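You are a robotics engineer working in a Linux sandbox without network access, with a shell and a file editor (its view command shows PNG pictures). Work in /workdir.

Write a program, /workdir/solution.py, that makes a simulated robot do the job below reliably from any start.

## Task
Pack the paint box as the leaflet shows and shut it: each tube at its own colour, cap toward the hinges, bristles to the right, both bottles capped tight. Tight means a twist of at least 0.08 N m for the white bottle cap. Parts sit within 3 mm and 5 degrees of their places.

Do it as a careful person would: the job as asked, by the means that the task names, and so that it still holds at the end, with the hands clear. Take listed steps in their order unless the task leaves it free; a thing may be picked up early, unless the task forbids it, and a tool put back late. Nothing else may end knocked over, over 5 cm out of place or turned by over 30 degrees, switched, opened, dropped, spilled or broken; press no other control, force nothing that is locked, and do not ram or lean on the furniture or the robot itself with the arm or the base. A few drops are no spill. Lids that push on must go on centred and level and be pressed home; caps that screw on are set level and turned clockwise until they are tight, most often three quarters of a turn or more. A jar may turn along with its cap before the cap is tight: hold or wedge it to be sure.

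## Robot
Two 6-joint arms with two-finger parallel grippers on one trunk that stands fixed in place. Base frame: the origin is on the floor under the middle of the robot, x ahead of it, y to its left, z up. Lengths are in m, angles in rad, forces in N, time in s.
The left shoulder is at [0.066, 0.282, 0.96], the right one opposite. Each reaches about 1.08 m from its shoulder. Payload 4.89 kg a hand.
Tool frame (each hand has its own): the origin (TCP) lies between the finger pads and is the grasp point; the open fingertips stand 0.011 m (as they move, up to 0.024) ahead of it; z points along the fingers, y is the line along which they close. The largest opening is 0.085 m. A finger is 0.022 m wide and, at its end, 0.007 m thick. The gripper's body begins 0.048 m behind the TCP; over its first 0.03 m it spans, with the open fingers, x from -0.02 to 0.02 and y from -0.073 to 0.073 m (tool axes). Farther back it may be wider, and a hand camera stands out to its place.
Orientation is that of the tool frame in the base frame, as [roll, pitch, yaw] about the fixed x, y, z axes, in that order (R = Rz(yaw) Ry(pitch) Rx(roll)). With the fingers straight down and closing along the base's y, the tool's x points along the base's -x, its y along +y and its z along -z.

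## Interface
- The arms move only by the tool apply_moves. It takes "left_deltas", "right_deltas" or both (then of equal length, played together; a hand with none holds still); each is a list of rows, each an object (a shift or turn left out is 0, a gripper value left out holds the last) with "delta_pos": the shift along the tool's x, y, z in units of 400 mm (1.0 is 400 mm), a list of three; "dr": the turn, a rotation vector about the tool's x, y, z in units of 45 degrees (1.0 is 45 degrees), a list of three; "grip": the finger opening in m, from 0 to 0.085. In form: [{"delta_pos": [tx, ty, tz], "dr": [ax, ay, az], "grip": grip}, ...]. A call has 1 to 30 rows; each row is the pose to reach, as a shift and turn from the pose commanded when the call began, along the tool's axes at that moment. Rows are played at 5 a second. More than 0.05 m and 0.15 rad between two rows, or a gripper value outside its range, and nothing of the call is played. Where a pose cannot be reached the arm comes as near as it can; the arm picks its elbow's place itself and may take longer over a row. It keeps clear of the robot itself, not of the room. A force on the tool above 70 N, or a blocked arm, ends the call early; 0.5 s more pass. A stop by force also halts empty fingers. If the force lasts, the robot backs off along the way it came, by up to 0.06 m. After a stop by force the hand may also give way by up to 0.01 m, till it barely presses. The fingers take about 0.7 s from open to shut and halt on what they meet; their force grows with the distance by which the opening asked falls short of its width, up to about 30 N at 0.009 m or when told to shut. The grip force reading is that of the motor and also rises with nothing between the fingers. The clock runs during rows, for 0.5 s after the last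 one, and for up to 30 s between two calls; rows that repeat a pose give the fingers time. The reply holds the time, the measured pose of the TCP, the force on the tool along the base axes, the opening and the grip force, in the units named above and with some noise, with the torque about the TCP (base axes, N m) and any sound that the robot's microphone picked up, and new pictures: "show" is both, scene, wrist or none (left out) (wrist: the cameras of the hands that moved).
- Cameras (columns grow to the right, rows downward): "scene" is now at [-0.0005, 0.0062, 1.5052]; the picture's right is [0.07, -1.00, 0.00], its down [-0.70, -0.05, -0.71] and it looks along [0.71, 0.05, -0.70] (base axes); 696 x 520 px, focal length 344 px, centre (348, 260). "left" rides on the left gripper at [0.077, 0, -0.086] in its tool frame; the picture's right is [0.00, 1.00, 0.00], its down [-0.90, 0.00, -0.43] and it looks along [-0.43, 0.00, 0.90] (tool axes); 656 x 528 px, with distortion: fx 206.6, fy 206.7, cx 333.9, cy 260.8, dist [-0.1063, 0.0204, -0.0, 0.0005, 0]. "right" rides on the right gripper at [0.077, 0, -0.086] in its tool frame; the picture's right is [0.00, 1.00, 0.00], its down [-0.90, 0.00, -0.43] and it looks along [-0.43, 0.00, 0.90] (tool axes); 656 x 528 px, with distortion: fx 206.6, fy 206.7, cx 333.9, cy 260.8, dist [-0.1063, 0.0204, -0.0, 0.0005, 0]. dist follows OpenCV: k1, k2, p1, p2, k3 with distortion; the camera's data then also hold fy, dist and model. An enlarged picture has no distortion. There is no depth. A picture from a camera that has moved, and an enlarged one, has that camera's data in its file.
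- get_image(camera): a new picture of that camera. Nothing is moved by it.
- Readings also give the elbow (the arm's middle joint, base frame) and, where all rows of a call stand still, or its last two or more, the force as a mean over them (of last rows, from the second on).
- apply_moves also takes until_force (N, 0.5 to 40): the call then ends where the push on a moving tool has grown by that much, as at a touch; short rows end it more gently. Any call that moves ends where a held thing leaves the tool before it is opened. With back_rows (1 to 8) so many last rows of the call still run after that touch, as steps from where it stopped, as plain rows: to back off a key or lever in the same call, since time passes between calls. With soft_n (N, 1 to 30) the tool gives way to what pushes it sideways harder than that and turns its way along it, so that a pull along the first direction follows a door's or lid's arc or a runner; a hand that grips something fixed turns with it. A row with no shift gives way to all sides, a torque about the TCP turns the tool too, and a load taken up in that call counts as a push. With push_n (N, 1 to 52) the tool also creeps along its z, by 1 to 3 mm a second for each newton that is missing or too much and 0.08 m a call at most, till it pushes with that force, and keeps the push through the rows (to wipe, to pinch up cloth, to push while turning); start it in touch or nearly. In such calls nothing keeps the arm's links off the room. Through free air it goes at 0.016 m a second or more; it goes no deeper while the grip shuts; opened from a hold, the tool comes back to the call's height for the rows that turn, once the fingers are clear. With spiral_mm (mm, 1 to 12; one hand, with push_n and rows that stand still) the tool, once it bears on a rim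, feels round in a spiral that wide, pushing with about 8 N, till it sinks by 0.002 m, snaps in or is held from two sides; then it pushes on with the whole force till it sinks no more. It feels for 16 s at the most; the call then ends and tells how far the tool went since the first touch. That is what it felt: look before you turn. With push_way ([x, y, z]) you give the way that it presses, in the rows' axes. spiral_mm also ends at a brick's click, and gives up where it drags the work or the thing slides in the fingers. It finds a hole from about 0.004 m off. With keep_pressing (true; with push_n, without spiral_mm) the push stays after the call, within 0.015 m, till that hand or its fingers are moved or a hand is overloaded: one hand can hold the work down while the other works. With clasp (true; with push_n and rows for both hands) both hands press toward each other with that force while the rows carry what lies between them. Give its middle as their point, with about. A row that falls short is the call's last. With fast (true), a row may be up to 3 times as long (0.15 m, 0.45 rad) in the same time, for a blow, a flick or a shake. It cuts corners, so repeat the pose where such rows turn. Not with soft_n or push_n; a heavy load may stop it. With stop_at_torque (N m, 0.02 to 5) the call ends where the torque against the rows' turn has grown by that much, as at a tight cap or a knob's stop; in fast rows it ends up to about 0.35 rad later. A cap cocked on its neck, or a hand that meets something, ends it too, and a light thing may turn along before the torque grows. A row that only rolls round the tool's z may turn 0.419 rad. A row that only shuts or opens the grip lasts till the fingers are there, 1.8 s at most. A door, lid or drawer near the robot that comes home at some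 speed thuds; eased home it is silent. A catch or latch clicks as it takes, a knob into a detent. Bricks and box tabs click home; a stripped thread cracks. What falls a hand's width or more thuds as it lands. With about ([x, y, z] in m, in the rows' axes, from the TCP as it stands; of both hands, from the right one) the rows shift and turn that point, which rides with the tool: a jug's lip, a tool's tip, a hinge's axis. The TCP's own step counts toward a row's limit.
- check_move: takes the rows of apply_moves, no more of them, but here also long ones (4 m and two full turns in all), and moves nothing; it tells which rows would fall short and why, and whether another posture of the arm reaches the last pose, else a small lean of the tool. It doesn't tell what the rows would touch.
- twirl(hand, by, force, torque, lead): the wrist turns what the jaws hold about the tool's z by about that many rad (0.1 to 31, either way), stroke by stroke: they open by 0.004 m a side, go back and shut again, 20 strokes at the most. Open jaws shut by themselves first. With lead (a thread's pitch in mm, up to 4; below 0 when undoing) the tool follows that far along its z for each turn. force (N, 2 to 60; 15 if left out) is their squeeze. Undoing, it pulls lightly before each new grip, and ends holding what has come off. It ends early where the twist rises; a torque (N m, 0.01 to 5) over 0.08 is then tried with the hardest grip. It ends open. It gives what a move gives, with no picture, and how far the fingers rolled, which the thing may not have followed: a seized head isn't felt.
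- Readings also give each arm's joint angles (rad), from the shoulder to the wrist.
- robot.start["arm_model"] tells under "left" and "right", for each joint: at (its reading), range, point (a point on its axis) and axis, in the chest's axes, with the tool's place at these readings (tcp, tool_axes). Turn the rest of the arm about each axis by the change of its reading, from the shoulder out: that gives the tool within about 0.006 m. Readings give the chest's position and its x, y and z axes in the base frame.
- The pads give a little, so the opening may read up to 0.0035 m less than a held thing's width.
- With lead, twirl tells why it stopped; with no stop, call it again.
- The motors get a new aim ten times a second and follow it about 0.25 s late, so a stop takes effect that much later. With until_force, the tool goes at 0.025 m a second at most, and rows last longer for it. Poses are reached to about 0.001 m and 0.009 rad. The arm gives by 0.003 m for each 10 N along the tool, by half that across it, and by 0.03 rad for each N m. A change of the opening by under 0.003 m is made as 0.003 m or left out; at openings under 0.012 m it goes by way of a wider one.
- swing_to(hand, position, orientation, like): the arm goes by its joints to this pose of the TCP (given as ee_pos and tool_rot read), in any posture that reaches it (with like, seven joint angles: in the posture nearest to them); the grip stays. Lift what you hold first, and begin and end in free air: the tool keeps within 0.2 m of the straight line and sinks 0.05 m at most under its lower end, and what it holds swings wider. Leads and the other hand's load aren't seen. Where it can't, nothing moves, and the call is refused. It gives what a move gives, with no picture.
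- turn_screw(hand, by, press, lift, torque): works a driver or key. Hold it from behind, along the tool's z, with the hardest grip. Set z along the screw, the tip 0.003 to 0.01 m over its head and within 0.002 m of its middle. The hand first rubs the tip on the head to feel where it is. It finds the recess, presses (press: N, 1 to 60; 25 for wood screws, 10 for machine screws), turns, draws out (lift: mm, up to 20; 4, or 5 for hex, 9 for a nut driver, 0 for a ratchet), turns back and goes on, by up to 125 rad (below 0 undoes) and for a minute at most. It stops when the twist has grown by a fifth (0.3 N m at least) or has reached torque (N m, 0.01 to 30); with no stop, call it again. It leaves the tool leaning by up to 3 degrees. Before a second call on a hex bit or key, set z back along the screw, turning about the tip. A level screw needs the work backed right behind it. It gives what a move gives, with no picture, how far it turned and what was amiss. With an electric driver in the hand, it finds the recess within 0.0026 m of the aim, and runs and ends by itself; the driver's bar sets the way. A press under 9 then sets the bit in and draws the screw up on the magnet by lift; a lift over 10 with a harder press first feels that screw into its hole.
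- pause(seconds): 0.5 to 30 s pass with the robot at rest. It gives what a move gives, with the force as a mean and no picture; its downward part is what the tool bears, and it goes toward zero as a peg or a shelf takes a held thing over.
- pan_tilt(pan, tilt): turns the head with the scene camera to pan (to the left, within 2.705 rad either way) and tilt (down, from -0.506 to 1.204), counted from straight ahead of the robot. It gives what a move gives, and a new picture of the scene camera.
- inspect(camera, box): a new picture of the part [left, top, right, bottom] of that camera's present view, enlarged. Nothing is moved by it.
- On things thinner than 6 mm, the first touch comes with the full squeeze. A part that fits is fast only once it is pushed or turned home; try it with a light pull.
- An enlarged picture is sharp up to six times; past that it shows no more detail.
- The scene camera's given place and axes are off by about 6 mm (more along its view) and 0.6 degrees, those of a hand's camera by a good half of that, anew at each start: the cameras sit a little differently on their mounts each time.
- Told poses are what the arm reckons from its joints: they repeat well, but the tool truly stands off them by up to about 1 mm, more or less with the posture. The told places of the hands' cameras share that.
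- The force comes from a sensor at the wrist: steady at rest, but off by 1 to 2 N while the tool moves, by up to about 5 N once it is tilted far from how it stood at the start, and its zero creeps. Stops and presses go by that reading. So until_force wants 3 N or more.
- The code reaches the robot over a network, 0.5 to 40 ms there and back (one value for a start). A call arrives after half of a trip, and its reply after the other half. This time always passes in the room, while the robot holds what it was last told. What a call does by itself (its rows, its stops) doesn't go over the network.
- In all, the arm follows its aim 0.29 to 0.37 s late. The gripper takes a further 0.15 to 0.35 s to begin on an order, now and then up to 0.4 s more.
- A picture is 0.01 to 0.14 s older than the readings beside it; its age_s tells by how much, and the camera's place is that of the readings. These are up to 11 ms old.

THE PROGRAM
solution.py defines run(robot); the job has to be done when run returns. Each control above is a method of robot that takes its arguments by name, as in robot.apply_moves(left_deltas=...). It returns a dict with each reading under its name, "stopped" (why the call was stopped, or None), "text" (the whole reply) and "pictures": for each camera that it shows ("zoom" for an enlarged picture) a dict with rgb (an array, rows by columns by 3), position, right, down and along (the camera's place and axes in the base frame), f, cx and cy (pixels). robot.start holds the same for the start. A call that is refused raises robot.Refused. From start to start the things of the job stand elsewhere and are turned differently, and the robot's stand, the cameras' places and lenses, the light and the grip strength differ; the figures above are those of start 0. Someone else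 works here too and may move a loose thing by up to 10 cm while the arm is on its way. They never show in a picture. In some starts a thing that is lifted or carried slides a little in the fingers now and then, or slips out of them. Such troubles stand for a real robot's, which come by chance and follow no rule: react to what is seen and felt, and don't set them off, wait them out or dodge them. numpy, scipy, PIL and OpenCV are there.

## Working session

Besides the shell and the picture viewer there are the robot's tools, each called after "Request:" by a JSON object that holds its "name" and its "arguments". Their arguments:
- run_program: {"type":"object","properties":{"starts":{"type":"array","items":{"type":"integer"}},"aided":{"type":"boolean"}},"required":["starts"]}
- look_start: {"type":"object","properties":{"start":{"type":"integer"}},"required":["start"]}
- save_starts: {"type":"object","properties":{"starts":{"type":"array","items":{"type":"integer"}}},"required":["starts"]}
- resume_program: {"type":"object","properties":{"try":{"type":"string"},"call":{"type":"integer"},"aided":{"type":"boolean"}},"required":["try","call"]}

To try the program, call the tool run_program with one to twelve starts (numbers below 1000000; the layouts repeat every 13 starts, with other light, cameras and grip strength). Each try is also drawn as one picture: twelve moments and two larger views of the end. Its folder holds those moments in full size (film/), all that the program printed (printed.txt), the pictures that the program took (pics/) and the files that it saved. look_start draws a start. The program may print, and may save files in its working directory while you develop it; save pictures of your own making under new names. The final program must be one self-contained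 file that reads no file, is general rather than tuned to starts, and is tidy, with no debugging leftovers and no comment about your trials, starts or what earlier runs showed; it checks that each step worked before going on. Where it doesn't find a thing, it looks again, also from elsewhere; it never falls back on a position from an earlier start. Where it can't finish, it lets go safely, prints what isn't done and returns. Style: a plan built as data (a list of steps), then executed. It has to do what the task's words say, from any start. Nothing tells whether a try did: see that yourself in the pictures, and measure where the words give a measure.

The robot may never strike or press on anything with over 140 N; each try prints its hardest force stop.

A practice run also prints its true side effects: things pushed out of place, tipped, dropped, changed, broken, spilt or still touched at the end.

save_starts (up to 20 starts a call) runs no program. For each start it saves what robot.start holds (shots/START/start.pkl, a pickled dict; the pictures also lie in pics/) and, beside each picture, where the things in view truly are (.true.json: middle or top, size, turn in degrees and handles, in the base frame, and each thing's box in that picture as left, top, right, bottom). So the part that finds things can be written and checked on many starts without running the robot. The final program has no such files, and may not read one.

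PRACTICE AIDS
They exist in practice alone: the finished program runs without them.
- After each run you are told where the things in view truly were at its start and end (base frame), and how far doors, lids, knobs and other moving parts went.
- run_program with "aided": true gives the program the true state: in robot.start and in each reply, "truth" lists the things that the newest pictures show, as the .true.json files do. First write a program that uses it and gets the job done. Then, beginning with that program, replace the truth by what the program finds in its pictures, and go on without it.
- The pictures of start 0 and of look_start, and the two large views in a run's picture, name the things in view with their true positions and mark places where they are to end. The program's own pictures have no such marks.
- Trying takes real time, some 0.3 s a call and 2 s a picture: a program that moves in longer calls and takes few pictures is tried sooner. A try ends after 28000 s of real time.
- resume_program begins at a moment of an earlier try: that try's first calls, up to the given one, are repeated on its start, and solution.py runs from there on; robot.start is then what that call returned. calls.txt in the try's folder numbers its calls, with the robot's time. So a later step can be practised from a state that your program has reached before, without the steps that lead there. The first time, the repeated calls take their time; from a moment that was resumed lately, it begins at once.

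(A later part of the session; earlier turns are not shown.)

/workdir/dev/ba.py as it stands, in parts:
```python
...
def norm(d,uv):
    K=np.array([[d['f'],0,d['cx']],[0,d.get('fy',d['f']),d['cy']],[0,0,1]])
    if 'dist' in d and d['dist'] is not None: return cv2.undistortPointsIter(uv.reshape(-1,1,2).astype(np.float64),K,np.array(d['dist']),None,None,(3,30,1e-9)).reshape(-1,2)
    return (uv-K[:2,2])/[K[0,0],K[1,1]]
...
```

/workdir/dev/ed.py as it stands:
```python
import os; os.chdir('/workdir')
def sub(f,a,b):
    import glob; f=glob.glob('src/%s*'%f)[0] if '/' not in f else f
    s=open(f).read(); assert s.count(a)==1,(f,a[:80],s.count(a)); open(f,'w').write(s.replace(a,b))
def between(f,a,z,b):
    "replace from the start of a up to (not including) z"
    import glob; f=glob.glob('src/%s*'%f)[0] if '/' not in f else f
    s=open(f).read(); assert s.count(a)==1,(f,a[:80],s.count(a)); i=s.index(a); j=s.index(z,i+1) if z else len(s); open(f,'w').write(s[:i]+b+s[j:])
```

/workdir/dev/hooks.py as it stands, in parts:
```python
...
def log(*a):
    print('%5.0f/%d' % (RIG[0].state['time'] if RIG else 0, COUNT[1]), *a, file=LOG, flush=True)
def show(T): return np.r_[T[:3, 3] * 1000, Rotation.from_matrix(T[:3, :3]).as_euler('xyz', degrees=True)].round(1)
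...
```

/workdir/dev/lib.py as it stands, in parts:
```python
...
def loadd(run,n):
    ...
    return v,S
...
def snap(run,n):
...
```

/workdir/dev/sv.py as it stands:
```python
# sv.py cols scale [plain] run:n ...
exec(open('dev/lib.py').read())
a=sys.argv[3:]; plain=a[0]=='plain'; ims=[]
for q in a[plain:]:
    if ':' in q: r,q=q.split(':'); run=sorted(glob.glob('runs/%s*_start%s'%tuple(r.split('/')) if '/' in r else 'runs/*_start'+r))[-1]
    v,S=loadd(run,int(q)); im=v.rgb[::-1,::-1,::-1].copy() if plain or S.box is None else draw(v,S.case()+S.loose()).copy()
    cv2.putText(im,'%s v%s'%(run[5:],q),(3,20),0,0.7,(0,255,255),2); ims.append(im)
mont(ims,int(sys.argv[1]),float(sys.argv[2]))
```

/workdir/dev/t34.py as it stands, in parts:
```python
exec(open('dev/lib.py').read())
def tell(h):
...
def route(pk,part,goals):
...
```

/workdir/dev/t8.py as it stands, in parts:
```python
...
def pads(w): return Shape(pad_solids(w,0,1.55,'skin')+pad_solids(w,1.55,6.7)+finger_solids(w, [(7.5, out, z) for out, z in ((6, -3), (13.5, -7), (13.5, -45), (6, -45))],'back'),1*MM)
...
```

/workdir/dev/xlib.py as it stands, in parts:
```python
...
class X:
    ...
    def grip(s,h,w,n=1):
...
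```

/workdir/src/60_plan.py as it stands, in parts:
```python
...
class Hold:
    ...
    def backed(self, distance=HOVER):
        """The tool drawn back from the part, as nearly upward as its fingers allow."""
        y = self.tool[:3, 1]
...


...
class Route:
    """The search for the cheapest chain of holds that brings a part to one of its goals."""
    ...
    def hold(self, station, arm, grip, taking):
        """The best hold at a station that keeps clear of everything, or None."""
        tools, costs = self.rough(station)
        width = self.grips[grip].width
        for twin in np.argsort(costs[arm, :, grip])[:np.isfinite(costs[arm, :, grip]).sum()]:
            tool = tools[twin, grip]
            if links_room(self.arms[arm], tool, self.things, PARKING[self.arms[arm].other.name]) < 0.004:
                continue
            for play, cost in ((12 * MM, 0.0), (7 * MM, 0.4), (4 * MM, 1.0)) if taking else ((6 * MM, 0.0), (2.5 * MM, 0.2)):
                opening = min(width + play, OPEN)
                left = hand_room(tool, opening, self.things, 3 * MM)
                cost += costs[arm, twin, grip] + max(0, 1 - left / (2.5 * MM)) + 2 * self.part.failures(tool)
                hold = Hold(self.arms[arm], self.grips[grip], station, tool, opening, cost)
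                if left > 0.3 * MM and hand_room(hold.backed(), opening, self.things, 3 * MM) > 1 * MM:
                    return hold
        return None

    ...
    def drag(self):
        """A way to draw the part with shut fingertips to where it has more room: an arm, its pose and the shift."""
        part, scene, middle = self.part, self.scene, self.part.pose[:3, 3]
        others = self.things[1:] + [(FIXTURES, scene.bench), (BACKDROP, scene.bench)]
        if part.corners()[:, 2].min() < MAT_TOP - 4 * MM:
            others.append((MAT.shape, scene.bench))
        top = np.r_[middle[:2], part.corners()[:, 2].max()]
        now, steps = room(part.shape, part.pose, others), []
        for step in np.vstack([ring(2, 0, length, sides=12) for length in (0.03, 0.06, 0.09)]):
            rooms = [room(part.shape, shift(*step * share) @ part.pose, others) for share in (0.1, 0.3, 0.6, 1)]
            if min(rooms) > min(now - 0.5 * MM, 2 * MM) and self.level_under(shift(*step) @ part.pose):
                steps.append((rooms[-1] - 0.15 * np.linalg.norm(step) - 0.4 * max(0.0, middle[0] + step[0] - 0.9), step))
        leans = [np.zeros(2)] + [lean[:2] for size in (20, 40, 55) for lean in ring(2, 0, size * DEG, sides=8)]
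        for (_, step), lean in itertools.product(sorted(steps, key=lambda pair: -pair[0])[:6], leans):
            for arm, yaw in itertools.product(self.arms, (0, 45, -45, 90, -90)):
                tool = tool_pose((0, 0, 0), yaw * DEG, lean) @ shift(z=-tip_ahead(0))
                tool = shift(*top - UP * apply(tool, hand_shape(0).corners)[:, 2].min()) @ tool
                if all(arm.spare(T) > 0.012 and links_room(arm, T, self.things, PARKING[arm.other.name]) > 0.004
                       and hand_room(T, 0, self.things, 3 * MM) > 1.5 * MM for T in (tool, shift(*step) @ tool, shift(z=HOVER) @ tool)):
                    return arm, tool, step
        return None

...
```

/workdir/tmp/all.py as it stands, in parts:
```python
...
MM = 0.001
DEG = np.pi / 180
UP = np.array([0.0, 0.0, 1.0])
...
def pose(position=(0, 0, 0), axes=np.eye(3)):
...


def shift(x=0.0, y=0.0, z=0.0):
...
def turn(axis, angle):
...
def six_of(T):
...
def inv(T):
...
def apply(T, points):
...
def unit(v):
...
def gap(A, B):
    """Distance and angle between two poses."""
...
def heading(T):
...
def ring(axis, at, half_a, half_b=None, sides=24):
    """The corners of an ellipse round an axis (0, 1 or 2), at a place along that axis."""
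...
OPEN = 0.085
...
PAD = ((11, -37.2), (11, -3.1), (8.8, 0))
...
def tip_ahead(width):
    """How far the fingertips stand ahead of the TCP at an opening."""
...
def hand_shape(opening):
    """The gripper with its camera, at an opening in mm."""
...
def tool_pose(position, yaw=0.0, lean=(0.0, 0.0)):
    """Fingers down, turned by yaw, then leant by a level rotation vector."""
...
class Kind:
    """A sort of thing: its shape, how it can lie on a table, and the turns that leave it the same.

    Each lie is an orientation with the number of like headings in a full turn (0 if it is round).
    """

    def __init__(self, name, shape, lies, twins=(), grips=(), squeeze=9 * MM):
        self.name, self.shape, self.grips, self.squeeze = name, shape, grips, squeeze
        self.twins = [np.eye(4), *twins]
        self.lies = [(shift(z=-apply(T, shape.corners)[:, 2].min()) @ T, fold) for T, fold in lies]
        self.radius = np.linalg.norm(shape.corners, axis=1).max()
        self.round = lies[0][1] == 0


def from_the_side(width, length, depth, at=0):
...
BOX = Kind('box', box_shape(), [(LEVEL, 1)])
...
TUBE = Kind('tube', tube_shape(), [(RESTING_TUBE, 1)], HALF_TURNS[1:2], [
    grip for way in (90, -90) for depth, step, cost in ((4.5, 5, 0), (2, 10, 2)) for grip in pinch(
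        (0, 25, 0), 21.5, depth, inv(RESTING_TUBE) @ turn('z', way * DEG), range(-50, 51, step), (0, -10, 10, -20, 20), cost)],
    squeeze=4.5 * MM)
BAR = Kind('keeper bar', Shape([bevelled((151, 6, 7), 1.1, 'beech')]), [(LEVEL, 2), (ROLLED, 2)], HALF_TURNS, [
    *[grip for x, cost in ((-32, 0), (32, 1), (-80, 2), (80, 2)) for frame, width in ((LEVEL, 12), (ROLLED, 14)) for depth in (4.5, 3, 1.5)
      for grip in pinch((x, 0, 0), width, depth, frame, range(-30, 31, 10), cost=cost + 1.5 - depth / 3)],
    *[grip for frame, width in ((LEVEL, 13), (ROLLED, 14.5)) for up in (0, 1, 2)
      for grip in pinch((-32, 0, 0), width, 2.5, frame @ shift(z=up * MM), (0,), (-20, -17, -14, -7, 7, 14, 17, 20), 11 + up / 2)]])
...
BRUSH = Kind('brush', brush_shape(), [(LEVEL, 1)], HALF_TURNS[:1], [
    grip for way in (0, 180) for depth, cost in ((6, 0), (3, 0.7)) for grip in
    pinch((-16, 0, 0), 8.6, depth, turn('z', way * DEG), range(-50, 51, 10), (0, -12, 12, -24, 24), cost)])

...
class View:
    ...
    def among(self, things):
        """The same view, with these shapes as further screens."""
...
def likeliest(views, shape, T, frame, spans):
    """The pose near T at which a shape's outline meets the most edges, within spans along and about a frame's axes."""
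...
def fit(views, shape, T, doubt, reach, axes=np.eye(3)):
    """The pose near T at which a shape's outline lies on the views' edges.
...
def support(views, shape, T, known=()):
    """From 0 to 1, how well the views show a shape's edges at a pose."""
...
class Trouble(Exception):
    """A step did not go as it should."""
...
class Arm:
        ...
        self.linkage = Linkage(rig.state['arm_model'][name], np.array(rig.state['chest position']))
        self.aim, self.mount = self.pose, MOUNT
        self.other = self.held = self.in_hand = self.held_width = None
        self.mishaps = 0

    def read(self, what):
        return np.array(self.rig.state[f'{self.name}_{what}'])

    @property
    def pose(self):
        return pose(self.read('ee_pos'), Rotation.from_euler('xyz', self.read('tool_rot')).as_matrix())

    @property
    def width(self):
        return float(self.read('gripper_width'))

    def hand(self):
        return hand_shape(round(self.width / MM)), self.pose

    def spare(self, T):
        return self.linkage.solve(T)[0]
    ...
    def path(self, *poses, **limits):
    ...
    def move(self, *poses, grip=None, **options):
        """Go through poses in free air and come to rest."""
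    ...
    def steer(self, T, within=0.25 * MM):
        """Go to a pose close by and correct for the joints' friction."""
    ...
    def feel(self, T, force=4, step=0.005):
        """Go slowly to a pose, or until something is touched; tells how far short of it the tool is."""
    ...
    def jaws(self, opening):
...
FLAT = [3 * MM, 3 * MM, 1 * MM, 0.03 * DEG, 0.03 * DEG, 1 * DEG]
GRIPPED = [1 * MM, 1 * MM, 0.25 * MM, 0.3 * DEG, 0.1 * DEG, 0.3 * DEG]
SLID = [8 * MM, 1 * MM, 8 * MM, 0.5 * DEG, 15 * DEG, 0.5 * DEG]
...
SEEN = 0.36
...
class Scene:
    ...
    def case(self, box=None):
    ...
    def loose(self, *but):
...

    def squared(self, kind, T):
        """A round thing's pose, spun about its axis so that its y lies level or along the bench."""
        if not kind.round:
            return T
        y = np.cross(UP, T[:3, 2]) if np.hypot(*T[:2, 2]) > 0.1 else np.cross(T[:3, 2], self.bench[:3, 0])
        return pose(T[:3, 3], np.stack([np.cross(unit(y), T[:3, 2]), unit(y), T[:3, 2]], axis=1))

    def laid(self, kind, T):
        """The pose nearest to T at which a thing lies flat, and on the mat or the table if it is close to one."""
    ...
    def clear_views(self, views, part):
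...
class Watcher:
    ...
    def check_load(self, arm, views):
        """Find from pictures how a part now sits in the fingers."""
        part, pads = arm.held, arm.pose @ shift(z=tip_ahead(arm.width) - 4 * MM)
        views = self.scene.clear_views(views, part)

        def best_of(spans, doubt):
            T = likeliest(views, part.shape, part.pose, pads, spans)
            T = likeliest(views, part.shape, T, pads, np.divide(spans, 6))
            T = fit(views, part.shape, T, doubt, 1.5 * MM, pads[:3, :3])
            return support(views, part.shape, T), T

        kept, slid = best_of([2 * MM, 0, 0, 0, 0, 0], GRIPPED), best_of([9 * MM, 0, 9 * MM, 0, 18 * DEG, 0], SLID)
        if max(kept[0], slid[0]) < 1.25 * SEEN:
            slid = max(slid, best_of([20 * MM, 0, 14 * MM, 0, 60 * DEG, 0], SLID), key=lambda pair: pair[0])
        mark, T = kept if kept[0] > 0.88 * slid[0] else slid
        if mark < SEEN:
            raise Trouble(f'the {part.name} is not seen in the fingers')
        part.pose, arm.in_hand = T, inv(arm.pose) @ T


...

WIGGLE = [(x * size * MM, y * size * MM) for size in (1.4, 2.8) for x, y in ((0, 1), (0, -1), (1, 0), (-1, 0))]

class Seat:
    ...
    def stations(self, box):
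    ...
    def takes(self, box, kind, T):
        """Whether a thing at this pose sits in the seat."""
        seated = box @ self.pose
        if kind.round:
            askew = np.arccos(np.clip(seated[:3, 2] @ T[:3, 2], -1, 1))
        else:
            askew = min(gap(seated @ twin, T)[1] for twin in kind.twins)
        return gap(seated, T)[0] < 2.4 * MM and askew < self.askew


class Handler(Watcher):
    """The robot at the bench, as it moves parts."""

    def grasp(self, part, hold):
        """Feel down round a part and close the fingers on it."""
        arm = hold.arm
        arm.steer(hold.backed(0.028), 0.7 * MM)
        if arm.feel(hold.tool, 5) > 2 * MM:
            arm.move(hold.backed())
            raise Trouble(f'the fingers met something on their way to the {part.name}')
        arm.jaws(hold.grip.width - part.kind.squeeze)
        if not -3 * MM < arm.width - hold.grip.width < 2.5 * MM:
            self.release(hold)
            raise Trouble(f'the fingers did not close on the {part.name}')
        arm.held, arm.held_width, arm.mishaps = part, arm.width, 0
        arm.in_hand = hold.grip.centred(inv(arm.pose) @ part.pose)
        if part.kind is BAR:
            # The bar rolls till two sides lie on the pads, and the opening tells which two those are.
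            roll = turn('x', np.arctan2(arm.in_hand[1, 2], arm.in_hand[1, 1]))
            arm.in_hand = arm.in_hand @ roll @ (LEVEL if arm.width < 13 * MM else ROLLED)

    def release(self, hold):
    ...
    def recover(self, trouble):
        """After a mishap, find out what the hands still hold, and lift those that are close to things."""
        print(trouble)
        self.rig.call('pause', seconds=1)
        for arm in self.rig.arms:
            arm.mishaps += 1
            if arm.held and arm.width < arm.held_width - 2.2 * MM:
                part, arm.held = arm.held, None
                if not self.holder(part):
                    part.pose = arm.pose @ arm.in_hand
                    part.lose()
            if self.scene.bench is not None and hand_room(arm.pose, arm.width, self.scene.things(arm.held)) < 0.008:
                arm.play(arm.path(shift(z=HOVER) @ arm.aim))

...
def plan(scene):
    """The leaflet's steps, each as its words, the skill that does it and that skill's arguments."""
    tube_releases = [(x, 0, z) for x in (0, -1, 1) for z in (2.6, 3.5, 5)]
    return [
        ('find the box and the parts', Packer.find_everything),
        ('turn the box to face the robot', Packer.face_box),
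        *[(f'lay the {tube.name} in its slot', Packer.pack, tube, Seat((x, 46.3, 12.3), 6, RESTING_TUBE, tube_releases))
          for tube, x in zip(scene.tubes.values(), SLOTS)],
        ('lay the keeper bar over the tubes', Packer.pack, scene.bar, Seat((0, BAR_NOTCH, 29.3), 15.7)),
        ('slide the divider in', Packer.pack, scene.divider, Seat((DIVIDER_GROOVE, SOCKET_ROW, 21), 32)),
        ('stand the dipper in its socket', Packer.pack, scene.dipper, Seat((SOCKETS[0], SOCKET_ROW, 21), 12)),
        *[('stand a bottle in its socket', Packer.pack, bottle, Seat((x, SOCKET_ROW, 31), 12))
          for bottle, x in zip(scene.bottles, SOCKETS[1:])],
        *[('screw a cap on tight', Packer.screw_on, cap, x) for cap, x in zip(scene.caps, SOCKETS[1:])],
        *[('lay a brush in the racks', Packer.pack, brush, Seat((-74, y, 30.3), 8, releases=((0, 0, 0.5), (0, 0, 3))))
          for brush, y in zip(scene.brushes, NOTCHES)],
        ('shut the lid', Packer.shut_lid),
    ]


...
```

```bash
cd /workdir && awk '/step 10/{f=1} /step 11/{f=0} f' runs/022_start38/log.txt | cut -c1-150; grep -B3 -A6 "TROUBLE the bottle" runs/022_start38/log.txt | cut -c1-150;  awk '/step 6/{f=1} /step 7/{f=0} f' runs/022_start37/log.txt | cut -c1-150 | head -20
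```

```text
  460/301 == step 10 lay the keeper bar over the tubes
  460/301 route keeper bar 0s l(0.61,0.35) y-90 l0/0 o12 c0.3 | l(0.85,0.05) y-90 l0/0 o6 c0.8
  465/305   settled v80 keeper bar [47, 46, 41] [-2.2  0.  -0.1 -0.  -0.  -0.3]
  465/305     err [ -0.  -15.8  -0.1]
  471/309   feel 0.4 [-0.5 -0.1  0.4] [-0.6  0.4  0.3]
  473/310   jaws 3.0 -> 12.0 23.3 [-0.7  0.4  0.4]
  474/311 route keeper bar 0s l(0.85,0.05) y-90 l-0/-0 o6 c0.7
  478/313   box v81 True [ 1.5 -1.2 -0.9  0.  -0.  -0.3]
  478/314   load v82 [55, 56] [-0.6 -0.   1.  -0.1 -0.2 -0.1] err [ -0.2 -16.2  -1.6]
  480/316   box v83 True [ 0.   0.2  0.2 -0.  -0.   0.1]
  480/317   load v84 [51, 54] [ 1.2 -0.  -0.1 -0.2 -0.1 -0. ] err [ -0.5 -15.3  -1.8]
  489/322    > apply_moves stopped in row 14 (left hand): touch
  489/322   feel 4.0 [ 0.1 -0.6  4. ] [-0.6  0.8  1.2]
  490/323   press [-0.2 -0.5  3.5] [-1.3 -2.   5.3] [ 0.1 -0.1  0.1]
  492/324   press [ 0.4 -0.1  3.8] [ 1.6 -0.2  4.1] [ 0.  -0.1 -0.1]
  494/325   press [-0.3  0.3  3.6] [-1.4  0.5  6.2] [ 0.1 -0.   0. ]
  496/326   press [ 0.1 -1.6  3.7] [-0.6 -3.4  4.4] [ 0.  -0.1 -0. ]
  498/327   press [-0.   0.   3.6] [-1.5  0.9  3.9] [-0.1 -0.   0.1]
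  500/328   press [1.2 0.1 3.6] [ 1.2 -0.1  3.6] [ 0.  -0.1 -0.1]
  502/329   press [-0.   0.4  3.2] [-1.6  2.6  5.6] [-0.1 -0.   0. ]
  505/330   press [ 0.2 -1.6  3.5] [-0.6 -3.5  4.4] [ 0.  -0.1  0. ]
  506/331 TROUBLE the keeper bar did not go in [46, 41] [51, 54]
  507/332 route keeper bar 0s l(0.85,0.04) y-90 l0/0 o6 c2.3
  508/334   box v85 True [-0.1  0.  -0.4  0.   0.  -0.1]
  508/335   load v86 [24, 62] [-0.7  0.2  2.4 -0.4  5.  -0.1] err [ -0.2 -15.7  -3.1]
  508/335 route keeper bar 0s l(0.85,0.05) y-90 l-5/1 o6 c2.7
  510/337   box v87 True [ 0.2  0.   0.5 -0.   0.   0. ]
  510/338   load v88 [53, 56] [ 0.3  0.1 -0.2 -0.2  0.1 -0. ] err [ -0.  -15.7  -1.8]
  512/340   box v89 True [-0.1 -0.  -0.3 -0.  -0.  -0. ]
  512/341   load v90 [56, 56] [ 0.6 -0.3 -0.  -0.2  0.   0.1] err [ -0.6 -14.5  -1.6]
  521/346    > apply_moves stopped in row 13 (left hand): touch
  521/346   feel 4.1 [-1.1  0.1  4.1] [-0.6 -0.5  0.7]
  523/347   press [-0.1 -0.4  3.8] [-3.5  0.3  4.9] [ 0.  -0.1  0.1]
  525/348   press [ 1.4 -0.2  3.7] [0.4 0.4 5.5] [ 0.  -0.2 -0.1]
  526/349   press [0.6 0.3 3.7] [-1.5  2.   4.5] [-0.  -0.1 -0. ]
  528/350   press [ 0.2 -1.7  3.6] [-1.  -2.7  4.5] [ 0.  -0.1  0. ]
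  530/351   press [ 0.6 -0.7  3.5] [-3.   0.8  3.8] [-0.  -0.1  0. ]
  533/352   press [ 2.2 -0.3  3.6] [1.3 0.  4.3] [-0.  -0.3 -0.1]
  535/353   press [ 0.7 -0.2  3.4] [-1.9  1.6  5.2] [ 0. -0. -0.]
  537/354   press [ 0.8 -1.8  3.6] [-1.2 -2.6  3.9] [-0.  -0.1 -0. ]
  538/355 TROUBLE the keeper bar did not go in [46, 41] [56, 56]
  549/358    > apply_moves stopped in row 25 (left hand): touch
  549/358   feel -0.3 [ 0.6 -0.1 -0.3] [-1.   0.4  1.3]
  550/359   jaws 18.0 -> 18.1 0.0 [-0.8  0.1  0.3]
  558/366   box v93 True [-0.1 -1.2  0.1 -0.  -0.   0.1]
  558/366   find_near v93 keeper bar [31, 32, 47, 58] [833.8 327.7 753.9  79.3  -0.1 135.1] err [-1.2  2.7 -5.1]
  558/366 route keeper bar 3s l(0.86,0.31) y135 l-2/2 o12 c13.6 | l^(0.60,0.03) y0 l-31/-0 o6 c13.0 | r^(0.67,-0.00) y0 l45/0 o12 c2.3 | r(0.84,-0.02)
  572/370   settled v95 keeper bar [45, 52, 52] [-3.4  4.1  0.2 10.7  0.  -0.1]
  572/370     err [ 0.8 -0.1 -1. ]
  572/370 route keeper bar 3s l(0.81,0.35) y-45 l0/0 o12 c0.3 | l^(0.60,0.03) y0 l-45/-0 o6 c1.3 | r^(0.67,-0.00) y0 l45/0 o12 c2.3 | r(0.84,-0.02) y-
  584/375   settled v97 keeper bar [59, 59, 54] [ 0.4  0.3  0.3 -0.   0.2  0. ]
  584/375     err [ 0.7  0.4 -0.7]
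  588/377   feel -0.1 [-0.4  0.1 -0.1] [-1.   0.2  0.1]
  589/378   jaws 5.0 -> 12.0 20.5 [-1.1  0.2  0.2]
  591/379 route keeper bar 0s l(0.84,0.05) y-90 l-0/0 o6 c4.9
  594/381   box v98 True [ 0.1  1.3  0.4  0.   0.  -0.1]
  594/382   load v99 [64, 66] [-0.8 -0.   0.1 -0.2 -0.  -0.3] err [ 0.1 -0.6 -0.7]
  596/384   box v100 True [ 0.1 -0.2 -0.3 -0.   0.   0. ]
  596/385   load v101 [58, 58] [ 0.8 -0.1  0.3 -0.2 -0.1  0.2] err [-0.5 -0.2 -1.3]
  604/390    > apply_moves stopped in row 12 (left hand): touch
  604/390   feel 6.0 [ 0.3 -0.   6. ] [-0.3 -0.2  0.9]
  606/391   press [-0.1  0.2  6.1] [-2.8  3.   5.3] [ 0.1 -0.  -0. ]
  608/392   press [ 0.7 -0.2  2.7] [1.8 2.4 1.3] [-0.1 -0.2  0.1]
  610/394   feel -0.8 [ 0.5 -0.2 -0.8] [-0.4  2.8  0.4]
  612/395   jaws 18.0 -> 18.1 0.0 [-0.7 -0.1  0. ]
  613/397   box v102 True [-0.1  0.2  0.1  0.   0.  -0.1]
  613/397 seated keeper bar True [64] [ 0.1 -0.6  0.4 -0.1 -0.8  0.4] err [-0.4  0.4 -0.6]
  679/448 == step 13 stand a bottle in its socket
  679/448 route bottle 0s r(0.61,-0.23) y0 l-0/-0 o12 c0.0 | r(0.78,-0.07) y-89 l-0/-0 o6 c0.3
  683/452   settled v120 bottle [0, 1, 1] [ 8.  -7.2  0.  -0.  -0.   1. ]
  683/452 TROUBLE the bottle is not where it was [1, 1] [8, 7]
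  692/459   box v123 True [ 0.1  1.5 -1.7  0.   0.  -0.2]
  692/459   find_near v123 bottle [12, 12, 16, 45] [ 644.8 -282.2  765.     0.     0.     1. ] err [ 0.8 -0.2  0. ]
  692/459 route bottle 0s r(0.64,-0.28) y1 l0/-0 o12 c0.0 | r(0.78,-0.07) y-89 l0/-0 o6 c0.3
  699/463   settled v125 bottle [79, 79, 78] [-0.5  0.3  0.2  0.  -0.   0. ]
  699/463     err [0.3 0.2 0.2]
  702/465   feel 0.1 [ 0.3 -0.3  0.1] [-0.1 -0.9  1.4]
  308/194 == step 6 lay the crimson tube in its slot
  308/194 route crimson tube 0s l(0.92,0.30) y-6 l-2/-15 o12 c0.2 | l(0.91,0.00) y-2 l-0/-15 o6 c0.9
  312/198   settled v50 crimson tube [90, 90, 87] [-0.9 -1.2 -0.9 -0.   0.1  0.5]
  312/198     err [ 0.9 -0.6 -0.4]
  319/203   feel 0.3 [ 0.3 -0.7  0.3] [ 0.9 -0.2  1.4]
  321/204   jaws 17.0 -> 19.8 11.6 [0.7 0.  1. ]
  322/205 route crimson tube 0s l(0.91,0.00) y-1 l-0/-15 o6 c0.8
  326/207   box v51 True [-0.3 -0.3 -0.2  0.   0.  -0. ]
  326/208   load v52 [63, 65] [ 0.5  0.1 -0.1  0.   0.   0.2] err [ 0.7 -0.5 -1.2]
  328/210   box v53 True [ 0.2 -0.   0.5 -0.  -0.  -0. ]
  328/211   load v54 [71, 71] [ 0.  -0.4 -0.1  0.1  0.   0.1] err [ 0.5 -0.8  0.2]
  335/216   feel -0.7 [ 0.3 -0.4 -0.7] [0.4 0.  0.7]
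  336/217   jaws 25.8 -> 26.2 0.7 [ 0.7 -1.   2.5]
  338/219   box v55 True [-0.1  0.3 -0.3  0.   0.   0. ]
  341/223   box v57 True [-0.  0.  0. -0.  0. -0.]
  341/223   settled v57 crimson tube [83, 83, 83] [ 0.2 -0.6  1.2 -1.   4.5  0.2]
  341/223     err [ 1.1  0.  -1.5]
  341/223 seated crimson tube False [83] [ 0.   0.8 -0.8  0.4  4.6  0.7] err [ 1.1  0.  -1.5]
  341/223 route crimson tube 2s 
  341/223 TROUBLE there is no way to move the crimson tube [83, 83] [83, 83]
```

```bash
cd /workdir && grep -A9 "route keeper" runs/022_start38/log.txt | head -24 | cut -c1-170; python dev/sv.py 4 0.5 38:79 38:80 38:81 38:82 
```

```text
   98/34 route keeper bar 0s l(0.64,-0.02) y73 l13/-0 o12 c0.3 | l(0.61,0.35) y-90 l-10/-0 o6 c0.7
   98/34 route keeper bar 0s l(0.64,-0.02) y73 l13/-0 o12 c0.3 | l(0.61,0.35) y-90 l-10/-0 o6 c0.7
  102/36   jaws 85.0 -> 85.3 0.0 [ 0.1  0.4 -0.8]
  108/40   settled v14 keeper bar [38, 40, 40] [-1.1  1.3 -0.   2.4 -0.2  0.7]
  108/40     err [ 2.  16.7  4.4]
  112/42   feel -0.4 [ 0.7  0.6 -0.5] [-0.6 -0.8  1.2]
  114/43   jaws 5.0 -> 12.4 25.6 [-0.6 -0.4  0.7]
  115/44 route keeper bar 0s l(0.61,0.35) y-90 l-10/-0 o6 c0.4
  115/44 route keeper bar 0s l(0.61,0.35) y-90 l-10/-0 o6 c0.4
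  129/47    > apply_moves stopped in row 24 (left hand): touch
  129/47   feel 6.0 [0.6 0.4 6. ] [-0.2  0.   0.1]
  130/48   jaws 18.4 -> 18.1 0.1 [-0.3 -0.1  0.4]
  138/51   box v15 True [-0.5 -0.5 -1.9 -0.  -0.1 -0.1]
  142/54   feel -0.2 [-0.4 -0.  -0.2] [-0.4 -0.1  0.3]
  144/55   play 0.0605 [-0.1 -0.6  0.6] [ 0.2 -0.2 -0.2] [  22.3   41.9 -178.8]
  144/55   jaws 0.0 -> 60.5 30.6 [-0.1 -0.6  0.6]
  147/56   play 0.0619 [ 4.6 -2.2  0.7] [ 0.  -0.1  1. ] [  22.3   41.9 -178.8]
  149/57   play 0.0605 [ 2.4 -0.3  0.3] [-0.1 -0.3  0. ] [ -2.  -32.1 179.6]
--
  460/301 route keeper bar 0s l(0.61,0.35) y-90 l0/0 o12 c0.3 | l(0.85,0.05) y-90 l0/0 o6 c0.8
  465/305   settled v80 keeper bar [47, 46, 41] [-2.2  0.  -0.1 -0.  -0.  -0.3]
  465/305     err [ -0.  -15.8  -0.1]
  471/309   feel 0.4 [-0.5 -0.1  0.4] [-0.6  0.4  0.3]
  473/310   jaws 3.0 -> 12.0 23.3 [-0.7  0.4  0.4]
```

View /workdir/tmp/a.png

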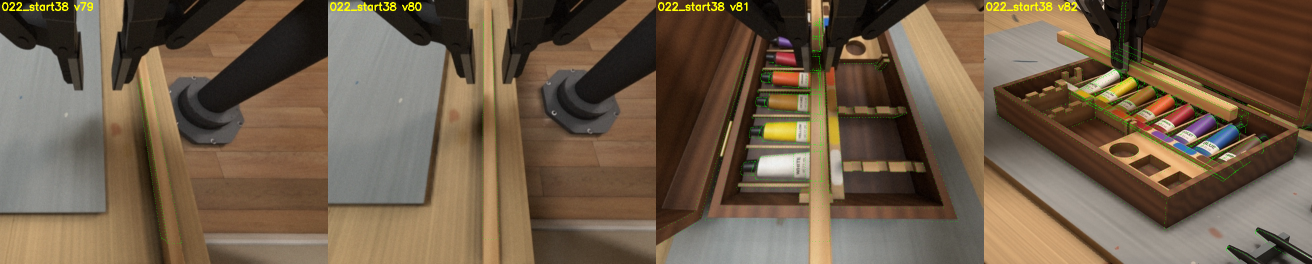

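```bash
cd /workdir && cat > tmp/t3.py <<'E'
exec(open('dev/lib.py').read())
import re
rng=np.random.default_rng(0)
for run in sorted(glob.glob('runs/01[7-9]*')+glob.glob('runs/02*')):
  if not os.path.exists(run+'/log.txt'): continue
  txt=open(run+'/log.txt').read()
  if 'step 10' not in txt: continue
  txt=txt[txt.index('step 10'):].split('== step 11')[0]
  for m in list(re.finditer(r'load v(\d+) .*? err',txt))[:3]:
    n=int(m[1]); v,_=loadd(run,n-1); w,S=loadd(run,n); b=S.bar; b.pose=v.tool@v.d['in_hand']
    tr=[np.array(a['centre']) for a in v.d['truth']+w.d['truth'] if 'bar' in a['name']]
    if not tr: continue
    w.screens.append((hand_shape(round(v.d['width']/MM)),v.tool))
    seen=fit([w.among(S.case()[1:]+S.loose())],BOX.shape,S.box,FLAT,5*MM); t=S.box@shift(0,.013,.03)
    w.camera=shift(*(t-seen@inv(S.box)@t)[:3,3])@w.camera
    views=S.clear_views([v,w],b); out=[]
    for off in (0,-.012,.012,-.024,.024):
      T=b.pose@shift(off); T=likeliest(views,b.shape,T,T,[.03,0,0,0,0,0]); T=likeliest(views,b.shape,T,T,[.003,0,0,0,0,0])
      out.append(((T[:3,3]-tr[0])@T[:3,0]*1000).round(1))
    print(run,n,'was',((b.pose[:3,3]-tr[0])@b.pose[:3,0]*1000).round(1),np.array(out))
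E
time python tmp/t3.py
```

```text
runs/017_start0 66 was -1.0 [ -1.  -20.5  -0.8 -24.4  -0.7]
runs/017_start0 68 was -0.1 [-0.1 -0.3 -0.6 -0.4 15.1]
runs/017_start4 71 was 1.7 [1.1 1.6 1.2 1.4 1.4]
runs/017_start4 73 was 0.7 [  0.7   0.5   0.8 -14.6   0.9]
runs/017_start5 66 was -0.4 [-0.4  2.6  2.2  0.1 22.3]
runs/017_start5 68 was 2.2 [ 0.3  0.1 14.2 -0.1 -0.1]
runs/017_start6 72 was -0.4 [-1.  -0.5 -0.9 -0.6 -0.8]
runs/017_start6 74 was 0.2 [ 0.2  0.   4.1 -0.1  0.4]
runs/018_start7 68 was 0.1 [  0.1  -0.1   1.4 -20.2  31.6]
runs/018_start7 70 was -0.2 [ -0.2  -0.4   8.6 -26.1  14.4]
runs/019_start3 72 was 2.1 [-0.3 -0.5 -0.3  1.2 31.8]
runs/019_start3 74 was 0.7 [0.7 1.2 1.4 1.1 0.3]
runs/019_start3 76 was 0.5 [ 1.1  1.6  1.3 -0.4  1.3]
runs/019_start8 111 was -10.8 [  1.1 -28.4   1.2 -38.5  17. ]
runs/019_start8 113 was 0.7 [  0.1   0.6  10.3 -23.9  22.3]
runs/019_start8 115 was 1.0 [ 0.4  0.2  0.5  0.1 22.5]
runs/021_start16 66 was -1.3 [ -1.3  -1.5  -1.2 -21.6  -1.1]
runs/021_start16 68 was -0.6 [ -0.6 -14.5  -0.5  -0.8  -0.5]
runs/021_start21 110 was 1.0 [0.4 0.9 0.6 0.8 0.6]
runs/021_start21 112 was 0.3 [ 0.3  2.7  0.5  0.8 14.9]
runs/022_start26 66 was -0.8 [ -0.1  -0.2  -0.  -25.4   0.1]
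runs/022_start26 68 was 0.5 [-0.1 -1.6 -0.1  0.2 22. ]
runs/022_start37 88 was -1.2 [-1.2 -1.4 -1.1 -0.8 -1. ]
runs/022_start37 90 was -0.4 [-0.4 -8.6 -0.2 -0.6 19.9]
runs/022_start37 97 was -0.0 [-0.  -0.2 -0.6 -0.3 -0.4]
runs/022_start38 82 was 15.6 [ 3.1  3.  42.   2.8 52.1]
runs/022_start38 84 was 16.4 [15.8  3.1 15.3  1.2 31. ]
runs/022_start38 86 was 15.0 [35.6  2.4 47.6  9.7 40.8]
real	0m8.223s
user	0m14.174s
sys	0m0.352s
```

```bash
cd /workdir && python - <<'E'
s=open('tmp/t3.py').read()
a=s.index("    for off in (0,")
s=s[:a]+"""    T0=fit(views,b.shape,b.pose,GRIPPED,1.5*MM,v.tool[:3,:3])
    for off in np.arange(-3,4)*.008:
      T=T0@shift(off); T=likeliest(views,b.shape,T,T,[.004,0,0,0,0,0])
      out.append('%5.1f:%2.0f/%2.0f'%((T[:3,3]-tr[0])@T[:3,0]*1000,100*support(views,b.shape,T),100*support(views[1:],b.shape,T)))
    print(run[5:],n,*out)
"""
open('tmp/t3.py','w').write(s)
E
time python tmp/t3.py
```

```text
017_start0 66 -24.9:44/45 -18.2:45/47  -8.2:45/47  -0.2:51/52   7.1:47/50  14.4:47/49  22.4:48/49
017_start0 68 -22.8:45/47 -14.8:46/47  -6.8:48/50  -0.2:59/61   7.2:50/53  15.8:51/51  23.2:47/48
017_start4 71 -23.0:51/49 -13.7:51/49  -5.7:50/51   1.0:66/66   9.0:48/48  18.3:46/45  24.3:44/43
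017_start4 73 -22.9:53/51 -14.9:59/58  -6.2:54/55   0.4:68/67   9.1:53/53  15.8:50/49  23.8:50/49
017_start5 66 -23.9:48/47 -17.2:50/50  -5.2:51/52  -0.5:55/53   6.8:52/53  15.5:52/52  22.1:53/54
017_start5 68 -20.1:51/49 -12.1:54/52  -2.8:60/61  -0.1:56/56   9.9:57/57  17.2:56/56  23.9:52/51
017_start6 72 -22.2:48/49 -14.8:50/51  -4.2:51/54  -0.8:53/54   9.2:52/53  17.2:51/53  24.5:48/49
017_start6 74 -23.2:46/46 -13.8:47/47  -5.2:47/49   0.2:55/55   6.8:52/54  16.8:48/49  22.8:46/48
018_start7 68 -22.0:46/48 -15.4:46/48  -6.0:54/57   0.6:54/57   8.0:48/50  16.0:48/49  24.6:47/48
018_start7 70 -25.6:45/45 -16.3:46/47  -7.6:48/49  -0.3:59/61   6.4:51/51  15.7:51/52  21.7:48/48
019_start3 72 -20.1:24/21 -12.1:24/22  -4.7:25/23   3.3:28/26  11.9:27/25  19.3:28/25  24.6:28/25
019_start3 74 -22.0:31/29 -14.0:32/30  -6.0:34/33   0.6:48/48   9.3:34/33  16.6:34/33  22.6:34/32
019_start3 76 -23.3:38/39 -16.0:38/39  -8.0:39/39   0.0:51/53   7.4:41/41  12.7:41/42  22.0:37/37
019_start8 111 -33.7:23/18 -27.7:24/18 -19.7:25/20 -11.7:27/21  -1.7:35/29   4.3:32/27  12.3:32/26
019_start8 113 -23.6:43/42 -14.9:44/43  -7.6:47/45   0.4:60/59  10.4:53/50  16.4:46/43  24.4:48/45
019_start8 115 -22.9:42/40 -14.9:44/41  -6.9:45/43   0.4:57/54   9.1:49/46  17.1:50/47  25.8:47/43
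021_start16 66 -25.7:44/41 -15.7:46/44  -9.7:47/45  -1.0:51/48   6.3:45/43  14.3:44/41  22.3:43/40
021_start16 68 -25.1:43/42 -15.1:45/45  -7.1:46/46  -0.4:52/51   6.9:42/43  12.9:43/43  22.9:41/41
021_start21 110 -21.5:55/53 -13.5:56/54  -5.5:56/56   0.5:65/64   8.5:58/57  19.1:55/54  24.5:55/54
021_start21 112 -22.9:48/45 -14.9:51/48  -5.6:52/51   0.4:59/56   7.1:58/59  15.1:51/50  25.1:48/47
022_start26 66 -25.1:54/55 -15.8:53/54  -5.8:62/64   0.2:62/66  10.2:56/61  14.9:54/58  24.2:54/58
022_start26 68 -23.5:48/44 -15.5:50/46  -6.8:53/50  -0.2:57/57   5.8:53/52  14.5:49/48  25.8:50/50
022_start37 88 -23.6:43/38 -16.9:43/38  -6.9:44/38  -0.9:49/44   7.1:46/39  15.1:44/37  23.1:43/36
022_start37 90 -23.7:43/41 -15.7:50/49  -7.7:52/51  -0.4:52/49   7.6:47/44  15.6:46/43  23.6:45/42
022_start37 97 -25.1:30/24 -17.1:31/25  -7.1:31/26   0.2:36/29   6.9:31/26  16.9:28/23  24.2:31/27
022_start38 82  -5.8:54/53   2.2:67/67   9.5:56/58  16.8:53/54  23.5:51/52  31.5:51/51  40.8:54/55
022_start38 84  -6.5:50/49   1.5:57/57   9.5:53/54  15.5:50/51  22.8:52/53  30.8:52/53  39.5:45/45
022_start38 86  -9.5:23/15  -1.5:24/15   5.8:25/17  14.5:26/19  21.8:23/15  29.1:26/19  36.5:22/15
real	0m11.707s
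user	0m17.799s
sys	0m0.308s
```

```bash
cd /workdir && cat > tmp/e.py <<'E'
exec(open('dev/ed.py').read())
# light grip on tubes
sub('25_',"""    Each lie is an orientation with the number of like headings in a full turn (0 if it is round).
    \"\"\"

    def __init__(self, name, shape, lies, twins=(), grips=(), squeeze=9 * MM):
        self.name, self.shape, self.grips, self.squeeze = name, shape, grips, squeeze""",
"""    Each lie is an orientation with the number of like headings in a full turn (0 if it is round).
    \"\"\"

    def __init__(self, name, shape, lies, twins=(), grips=()):
        self.name, self.shape, self.grips = name, shape, grips""")
sub('25_',"""        self.round = lies[0][1] == 0
""","""        self.round = lies[0][1] == 0
        self.axis = 2 if self.round else np.ptp(shape.corners, axis=0).argmax()
""")
sub('25_',""", cost)],
    squeeze=4.5 * MM)""",""", cost)])""")
between('72_',"    def grasp(self","        arm.held, arm.held_width, arm.mishaps","""    def close_on(self, part, hold):
        \"\"\"Close the fingers on a part; tells whether they have it. A tube gets no more squeeze than can just be felt.\"\"\"
        arm = hold.arm
        if part.kind is not TUBE:
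            arm.jaws(hold.grip.width - 9 * MM)
            return -3 * MM < arm.width - hold.grip.width < 2.5 * MM
        points = apply(inv(hold.tool) @ part.pose, part.shape.points)
        width = np.ptp(points[(np.abs(points[:, 0]) < PAD[0][0] * MM) & (points[:, 2] < tip_ahead(hold.grip.width)), 1])
        for squeeze in TUBE_SQUEEZES:
            arm.jaws(width - squeeze)
            if arm.squeeze > 2.2:
                return True
            arm.jaws(hold.opening)
        return False

    def grasp(self, part, hold):
        \"\"\"Feel down round a part and take hold of it.\"\"\"
        arm = hold.arm
        arm.steer(hold.backed(0.028), 0.7 * MM)
        if arm.feel(hold.tool, 5) > 2 * MM:
            arm.move(hold.backed())
            raise Trouble(f'the fingers met something on their way to the {part.name}')
        if not self.close_on(part, hold):
            self.release(hold)
            raise Trouble(f'the fingers did not close on the {part.name}')
""")
sub('72_',"WIGGLE = [","TUBE_SQUEEZES = np.array([1.2, 1.7, 2.2, 2.8, 3.4, 4.0]) * MM\nWIGGLE = [")
sub('50_',"    def hand(self):","""    @property
    def squeeze(self):
        return float(self.read('gripper_force'))

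    def hand(self):""")
sub('72_',"if arm.held and arm.width < arm.held_width - 2.2 * MM:","if arm.held and (arm.width < arm.held_width - 2.2 * MM or arm.squeeze < 1.0):")
sub('60_',"for play, cost in ((12 * MM, 0.0), (7 * MM, 0.4), (4 * MM, 1.0)) if taking else ((6 * MM, 0.0), (2.5 * MM, 0.2)):\n                opening = min(width + play, OPEN)",
"for play, cost in ((12, 0.0), (7, 0.4), (4, 1.0), (2.8, 2.0)) if taking else ((6, 0.0), (2.8, 0.2)):\n                opening = min(width + play * MM, OPEN)")
# seats
between('72_',"        seated = box @ self.pose\n","class Handler","""        seated = box @ self.pose
        if kind.round:
            askew = np.arccos(np.clip(seated[:3, 2] @ T[:3, 2], -1, 1))
        else:
            trust = np.where(np.arange(3) == kind.axis, 0.5, 1.0)
            askew = min(np.linalg.norm(six_of(inv(seated @ twin) @ T)[3:] * trust) for twin in kind.twins)
        return gap(seated, T)[0] < 2.4 * MM and askew < self.askew


""")
# brush roll
between('55_',"    def squared(self","        y = np.cross(UP","""    def squared(self, kind, T):
        \"\"\"The pose of a round thing or a brush, spun about its axis so that its y lies level or along the bench.\"\"\"
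        if kind is BRUSH:
            return T @ turn('x', np.arctan2(-T[2, 1], T[2, 2]))
        if not kind.round:
            return T
""")
sub('80_',"releases=((0, 0, 0.5), (0, 0, 3))","releases=[(0, 0, z) for z in (0.5, 3, 5, 7, 8)]")
# the bar's length
between('70_',"        def best_of(spans","        mark, T = kept","""        def best_of(T, spans, doubt):
            T = likeliest(views, part.shape, T, pads, spans)
            T = likeliest(views, part.shape, T, pads, np.divide(spans, 6))
            T = fit(views, part.shape, T, doubt, 1.5 * MM, pads[:3, :3])
            return support(views, part.shape, T), T

        kept = best_of(part.pose, [2 * MM, 0, 0, 0, 0, 0], GRIPPED)
        others = [best_of(part.pose, [9 * MM, 0, 9 * MM, 0, 18 * DEG, 0], SLID)]
        if max(kept[0], others[0][0]) < 1.25 * SEEN:
            others.append(best_of(part.pose, [20 * MM, 0, 14 * MM, 0, 60 * DEG, 0], SLID))
        if part.kind is BAR:
            others += [best_of(kept[1] @ shift(x * MM), [4 * MM, 0, 0, 0, 0, 0], GRIPPED) for x in (-24, -16, -8, 8, 16, 24)]
        slid = max(others, key=lambda pair: pair[0])
""")
# drags
between('60_',"        leans = [np.zeros(2)]","                if all(arm.spare(T) > 0.012","""        leans = [np.zeros(2)] + [lean[:2] for size in (20, 40, 55) for lean in ring(2, 0, size * DEG, sides=8)]
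        for (_, step), lean in itertools.product(sorted(steps, key=lambda pair: -pair[0])[:6], leans):
            for ahead, yaw, arm in itertools.product((-3, 0, 3, 5.5) if not lean.any() else (-2,), range(-90, 91, 15), self.arms):
                tool = tool_pose((0, 0, 0), heading(part.pose) % (np.pi / 2) + (yaw - 45) * DEG, lean)
                corners = apply(tool, hand_shape(0).corners)
                lowest = corners[corners[:, 2] < corners[:, 2].min() + 0.5 * MM].mean(0)
                tool = shift(*top + unit(step) * ahead * MM - lowest) @ tool
""")
E
python tmp/e.py; sed -i "s/range(-90, 91, 15), self.arms/(0, 45, -45, 90, -90), self.arms/; s/heading(part.pose) % (np.pi \/ 2) + (yaw - 45) \* DEG/yaw * DEG/" src/60_plan.py
cat > tmp/t2.py <<'E'
__name__='x'; exec(open('dev/t34.py').read())
pk=snap('022_start37',19); S=pk.scene; _,_,b,seat=plan(S)[19]
h=route(pk,b,seat.stations(S.box)); print((inv(S.box)@h[-1].part_pose)[:3,3]*1000)
b.pose=S.laid(BRUSH,pose((.78,-.3316,.7563))@turn('z',np.pi)); h=route(pk,b,seat.stations(S.box)); print((inv(S.box)@h[-1].part_pose)[:3,3]*1000)
pk=snap('022_start26',18); S=pk.scene; _,_,b,seat=plan(S)[18]
for d in (0,5,8,10,12):
  b.pose=S.laid(BRUSH,pose((.7161-d*MM,.0265,.7563))@turn('z',-94.5*DEG)); print((inv(S.box)@b.pose)[:3,3]*1000); route(pk,b,seat.stations(S.box)); t=time.time(); r=Route(S,pk.rig.arms,b).drag(); print(r and (r[0].name,show(r[1]),r[2]*1000),time.time()-t)
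pk=snap('022_start37',2); S=pk.scene
for step in plan(S)[2:10]:
      h=route(pk,step[2],step[3].stations(S.box)); step[2].pose=S.box@step[3].pose
t=S.tubes['crimson']; route(pk,t,plan(S)[6][3].stations(S.box))
E
python tmp/t2.py
```

```text
brush 2s r(0.74,-0.27) y88 l20/11 o12 c0.9 | r(0.77,0.11) y86 l20/11 o3 c2.0
[-74.  -80.   37.3]
brush 0s r(0.80,-0.33) y-0 l0/-0 o12 c1.1 | r(0.76,0.12) y88 l-0/-0 o3 c2.2
[-74.  -80.   37.3]
[  65.93 -109.03    4.95]
brush 3s 
None 2.818824052810669
[  66.23 -114.02    4.95]
brush 3s 
('left', array([709.6 ,  29.1 , 784.93, 180.  ,   0.  , 180.  ]), array([-15.  ,  25.98,   0.  ])) 0.415541410446167
[  66.41 -117.02    4.95]
brush 3s 
('left', array([709.6 ,  23.9 , 784.93, 180.  ,   0.  , 180.  ]), array([-15.  ,  25.98,   0.  ])) 0.34957075119018555
[  66.53 -119.02    4.95]
brush 4s 
('left', array([707.6 ,  23.9 , 784.93, 180.  ,   0.  , 180.  ]), array([-15.  ,  25.98,   0.  ])) 0.3172330856323242
[  66.65 -121.01    4.95]
brush 3s 
('left', array([705.6 ,  23.9 , 784.93, 180.  ,   0.  , 180.  ]), array([-15.  ,  25.98,   0.  ])) 0.2908964157104492
white tube 1s l(0.93,0.36) y4 l0/-5 o12 c0.0 | l(0.91,0.15) y-2 l-0/-5 o3 c1.1
yellow tube 0s l(0.78,0.30) y4 l1/-10 o12 c0.1 | l(0.91,0.11) y-2 l-0/-10 o6 c0.7
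ochre tube 0s l(0.92,0.24) y-2 l-0/-10 o12 c0.1 | l(0.91,0.08) y-2 l-0/-10 o6 c0.8
orange tube 0s l(0.78,0.42) y-6 l-2/-15 o12 c0.2 | l(0.91,0.04) y-2 l-0/-15 o6 c0.7
crimson tube 0s l(0.92,0.30) y-6 l-2/-15 o12 c0.2 | l(0.91,0.00) y-2 l-0/-15 o6 c0.9
violet tube 0s l(0.78,0.24) y-6 l-2/-20 o12 c0.3 | l(0.91,-0.03) y-2 l-1/-20 o6 c1.0
blue tube 0s l(0.78,0.36) y-1 l-0/-25 o12 c0.4 | l(0.91,-0.07) y-2 l-1/-25 o6 c1.2
umber tube 0s l(0.92,0.42) y-1 l-1/-30 o12 c0.6 | l(0.90,-0.10) y-2 l-1/-30 o3 c2.0
crimson tube 3s 
```

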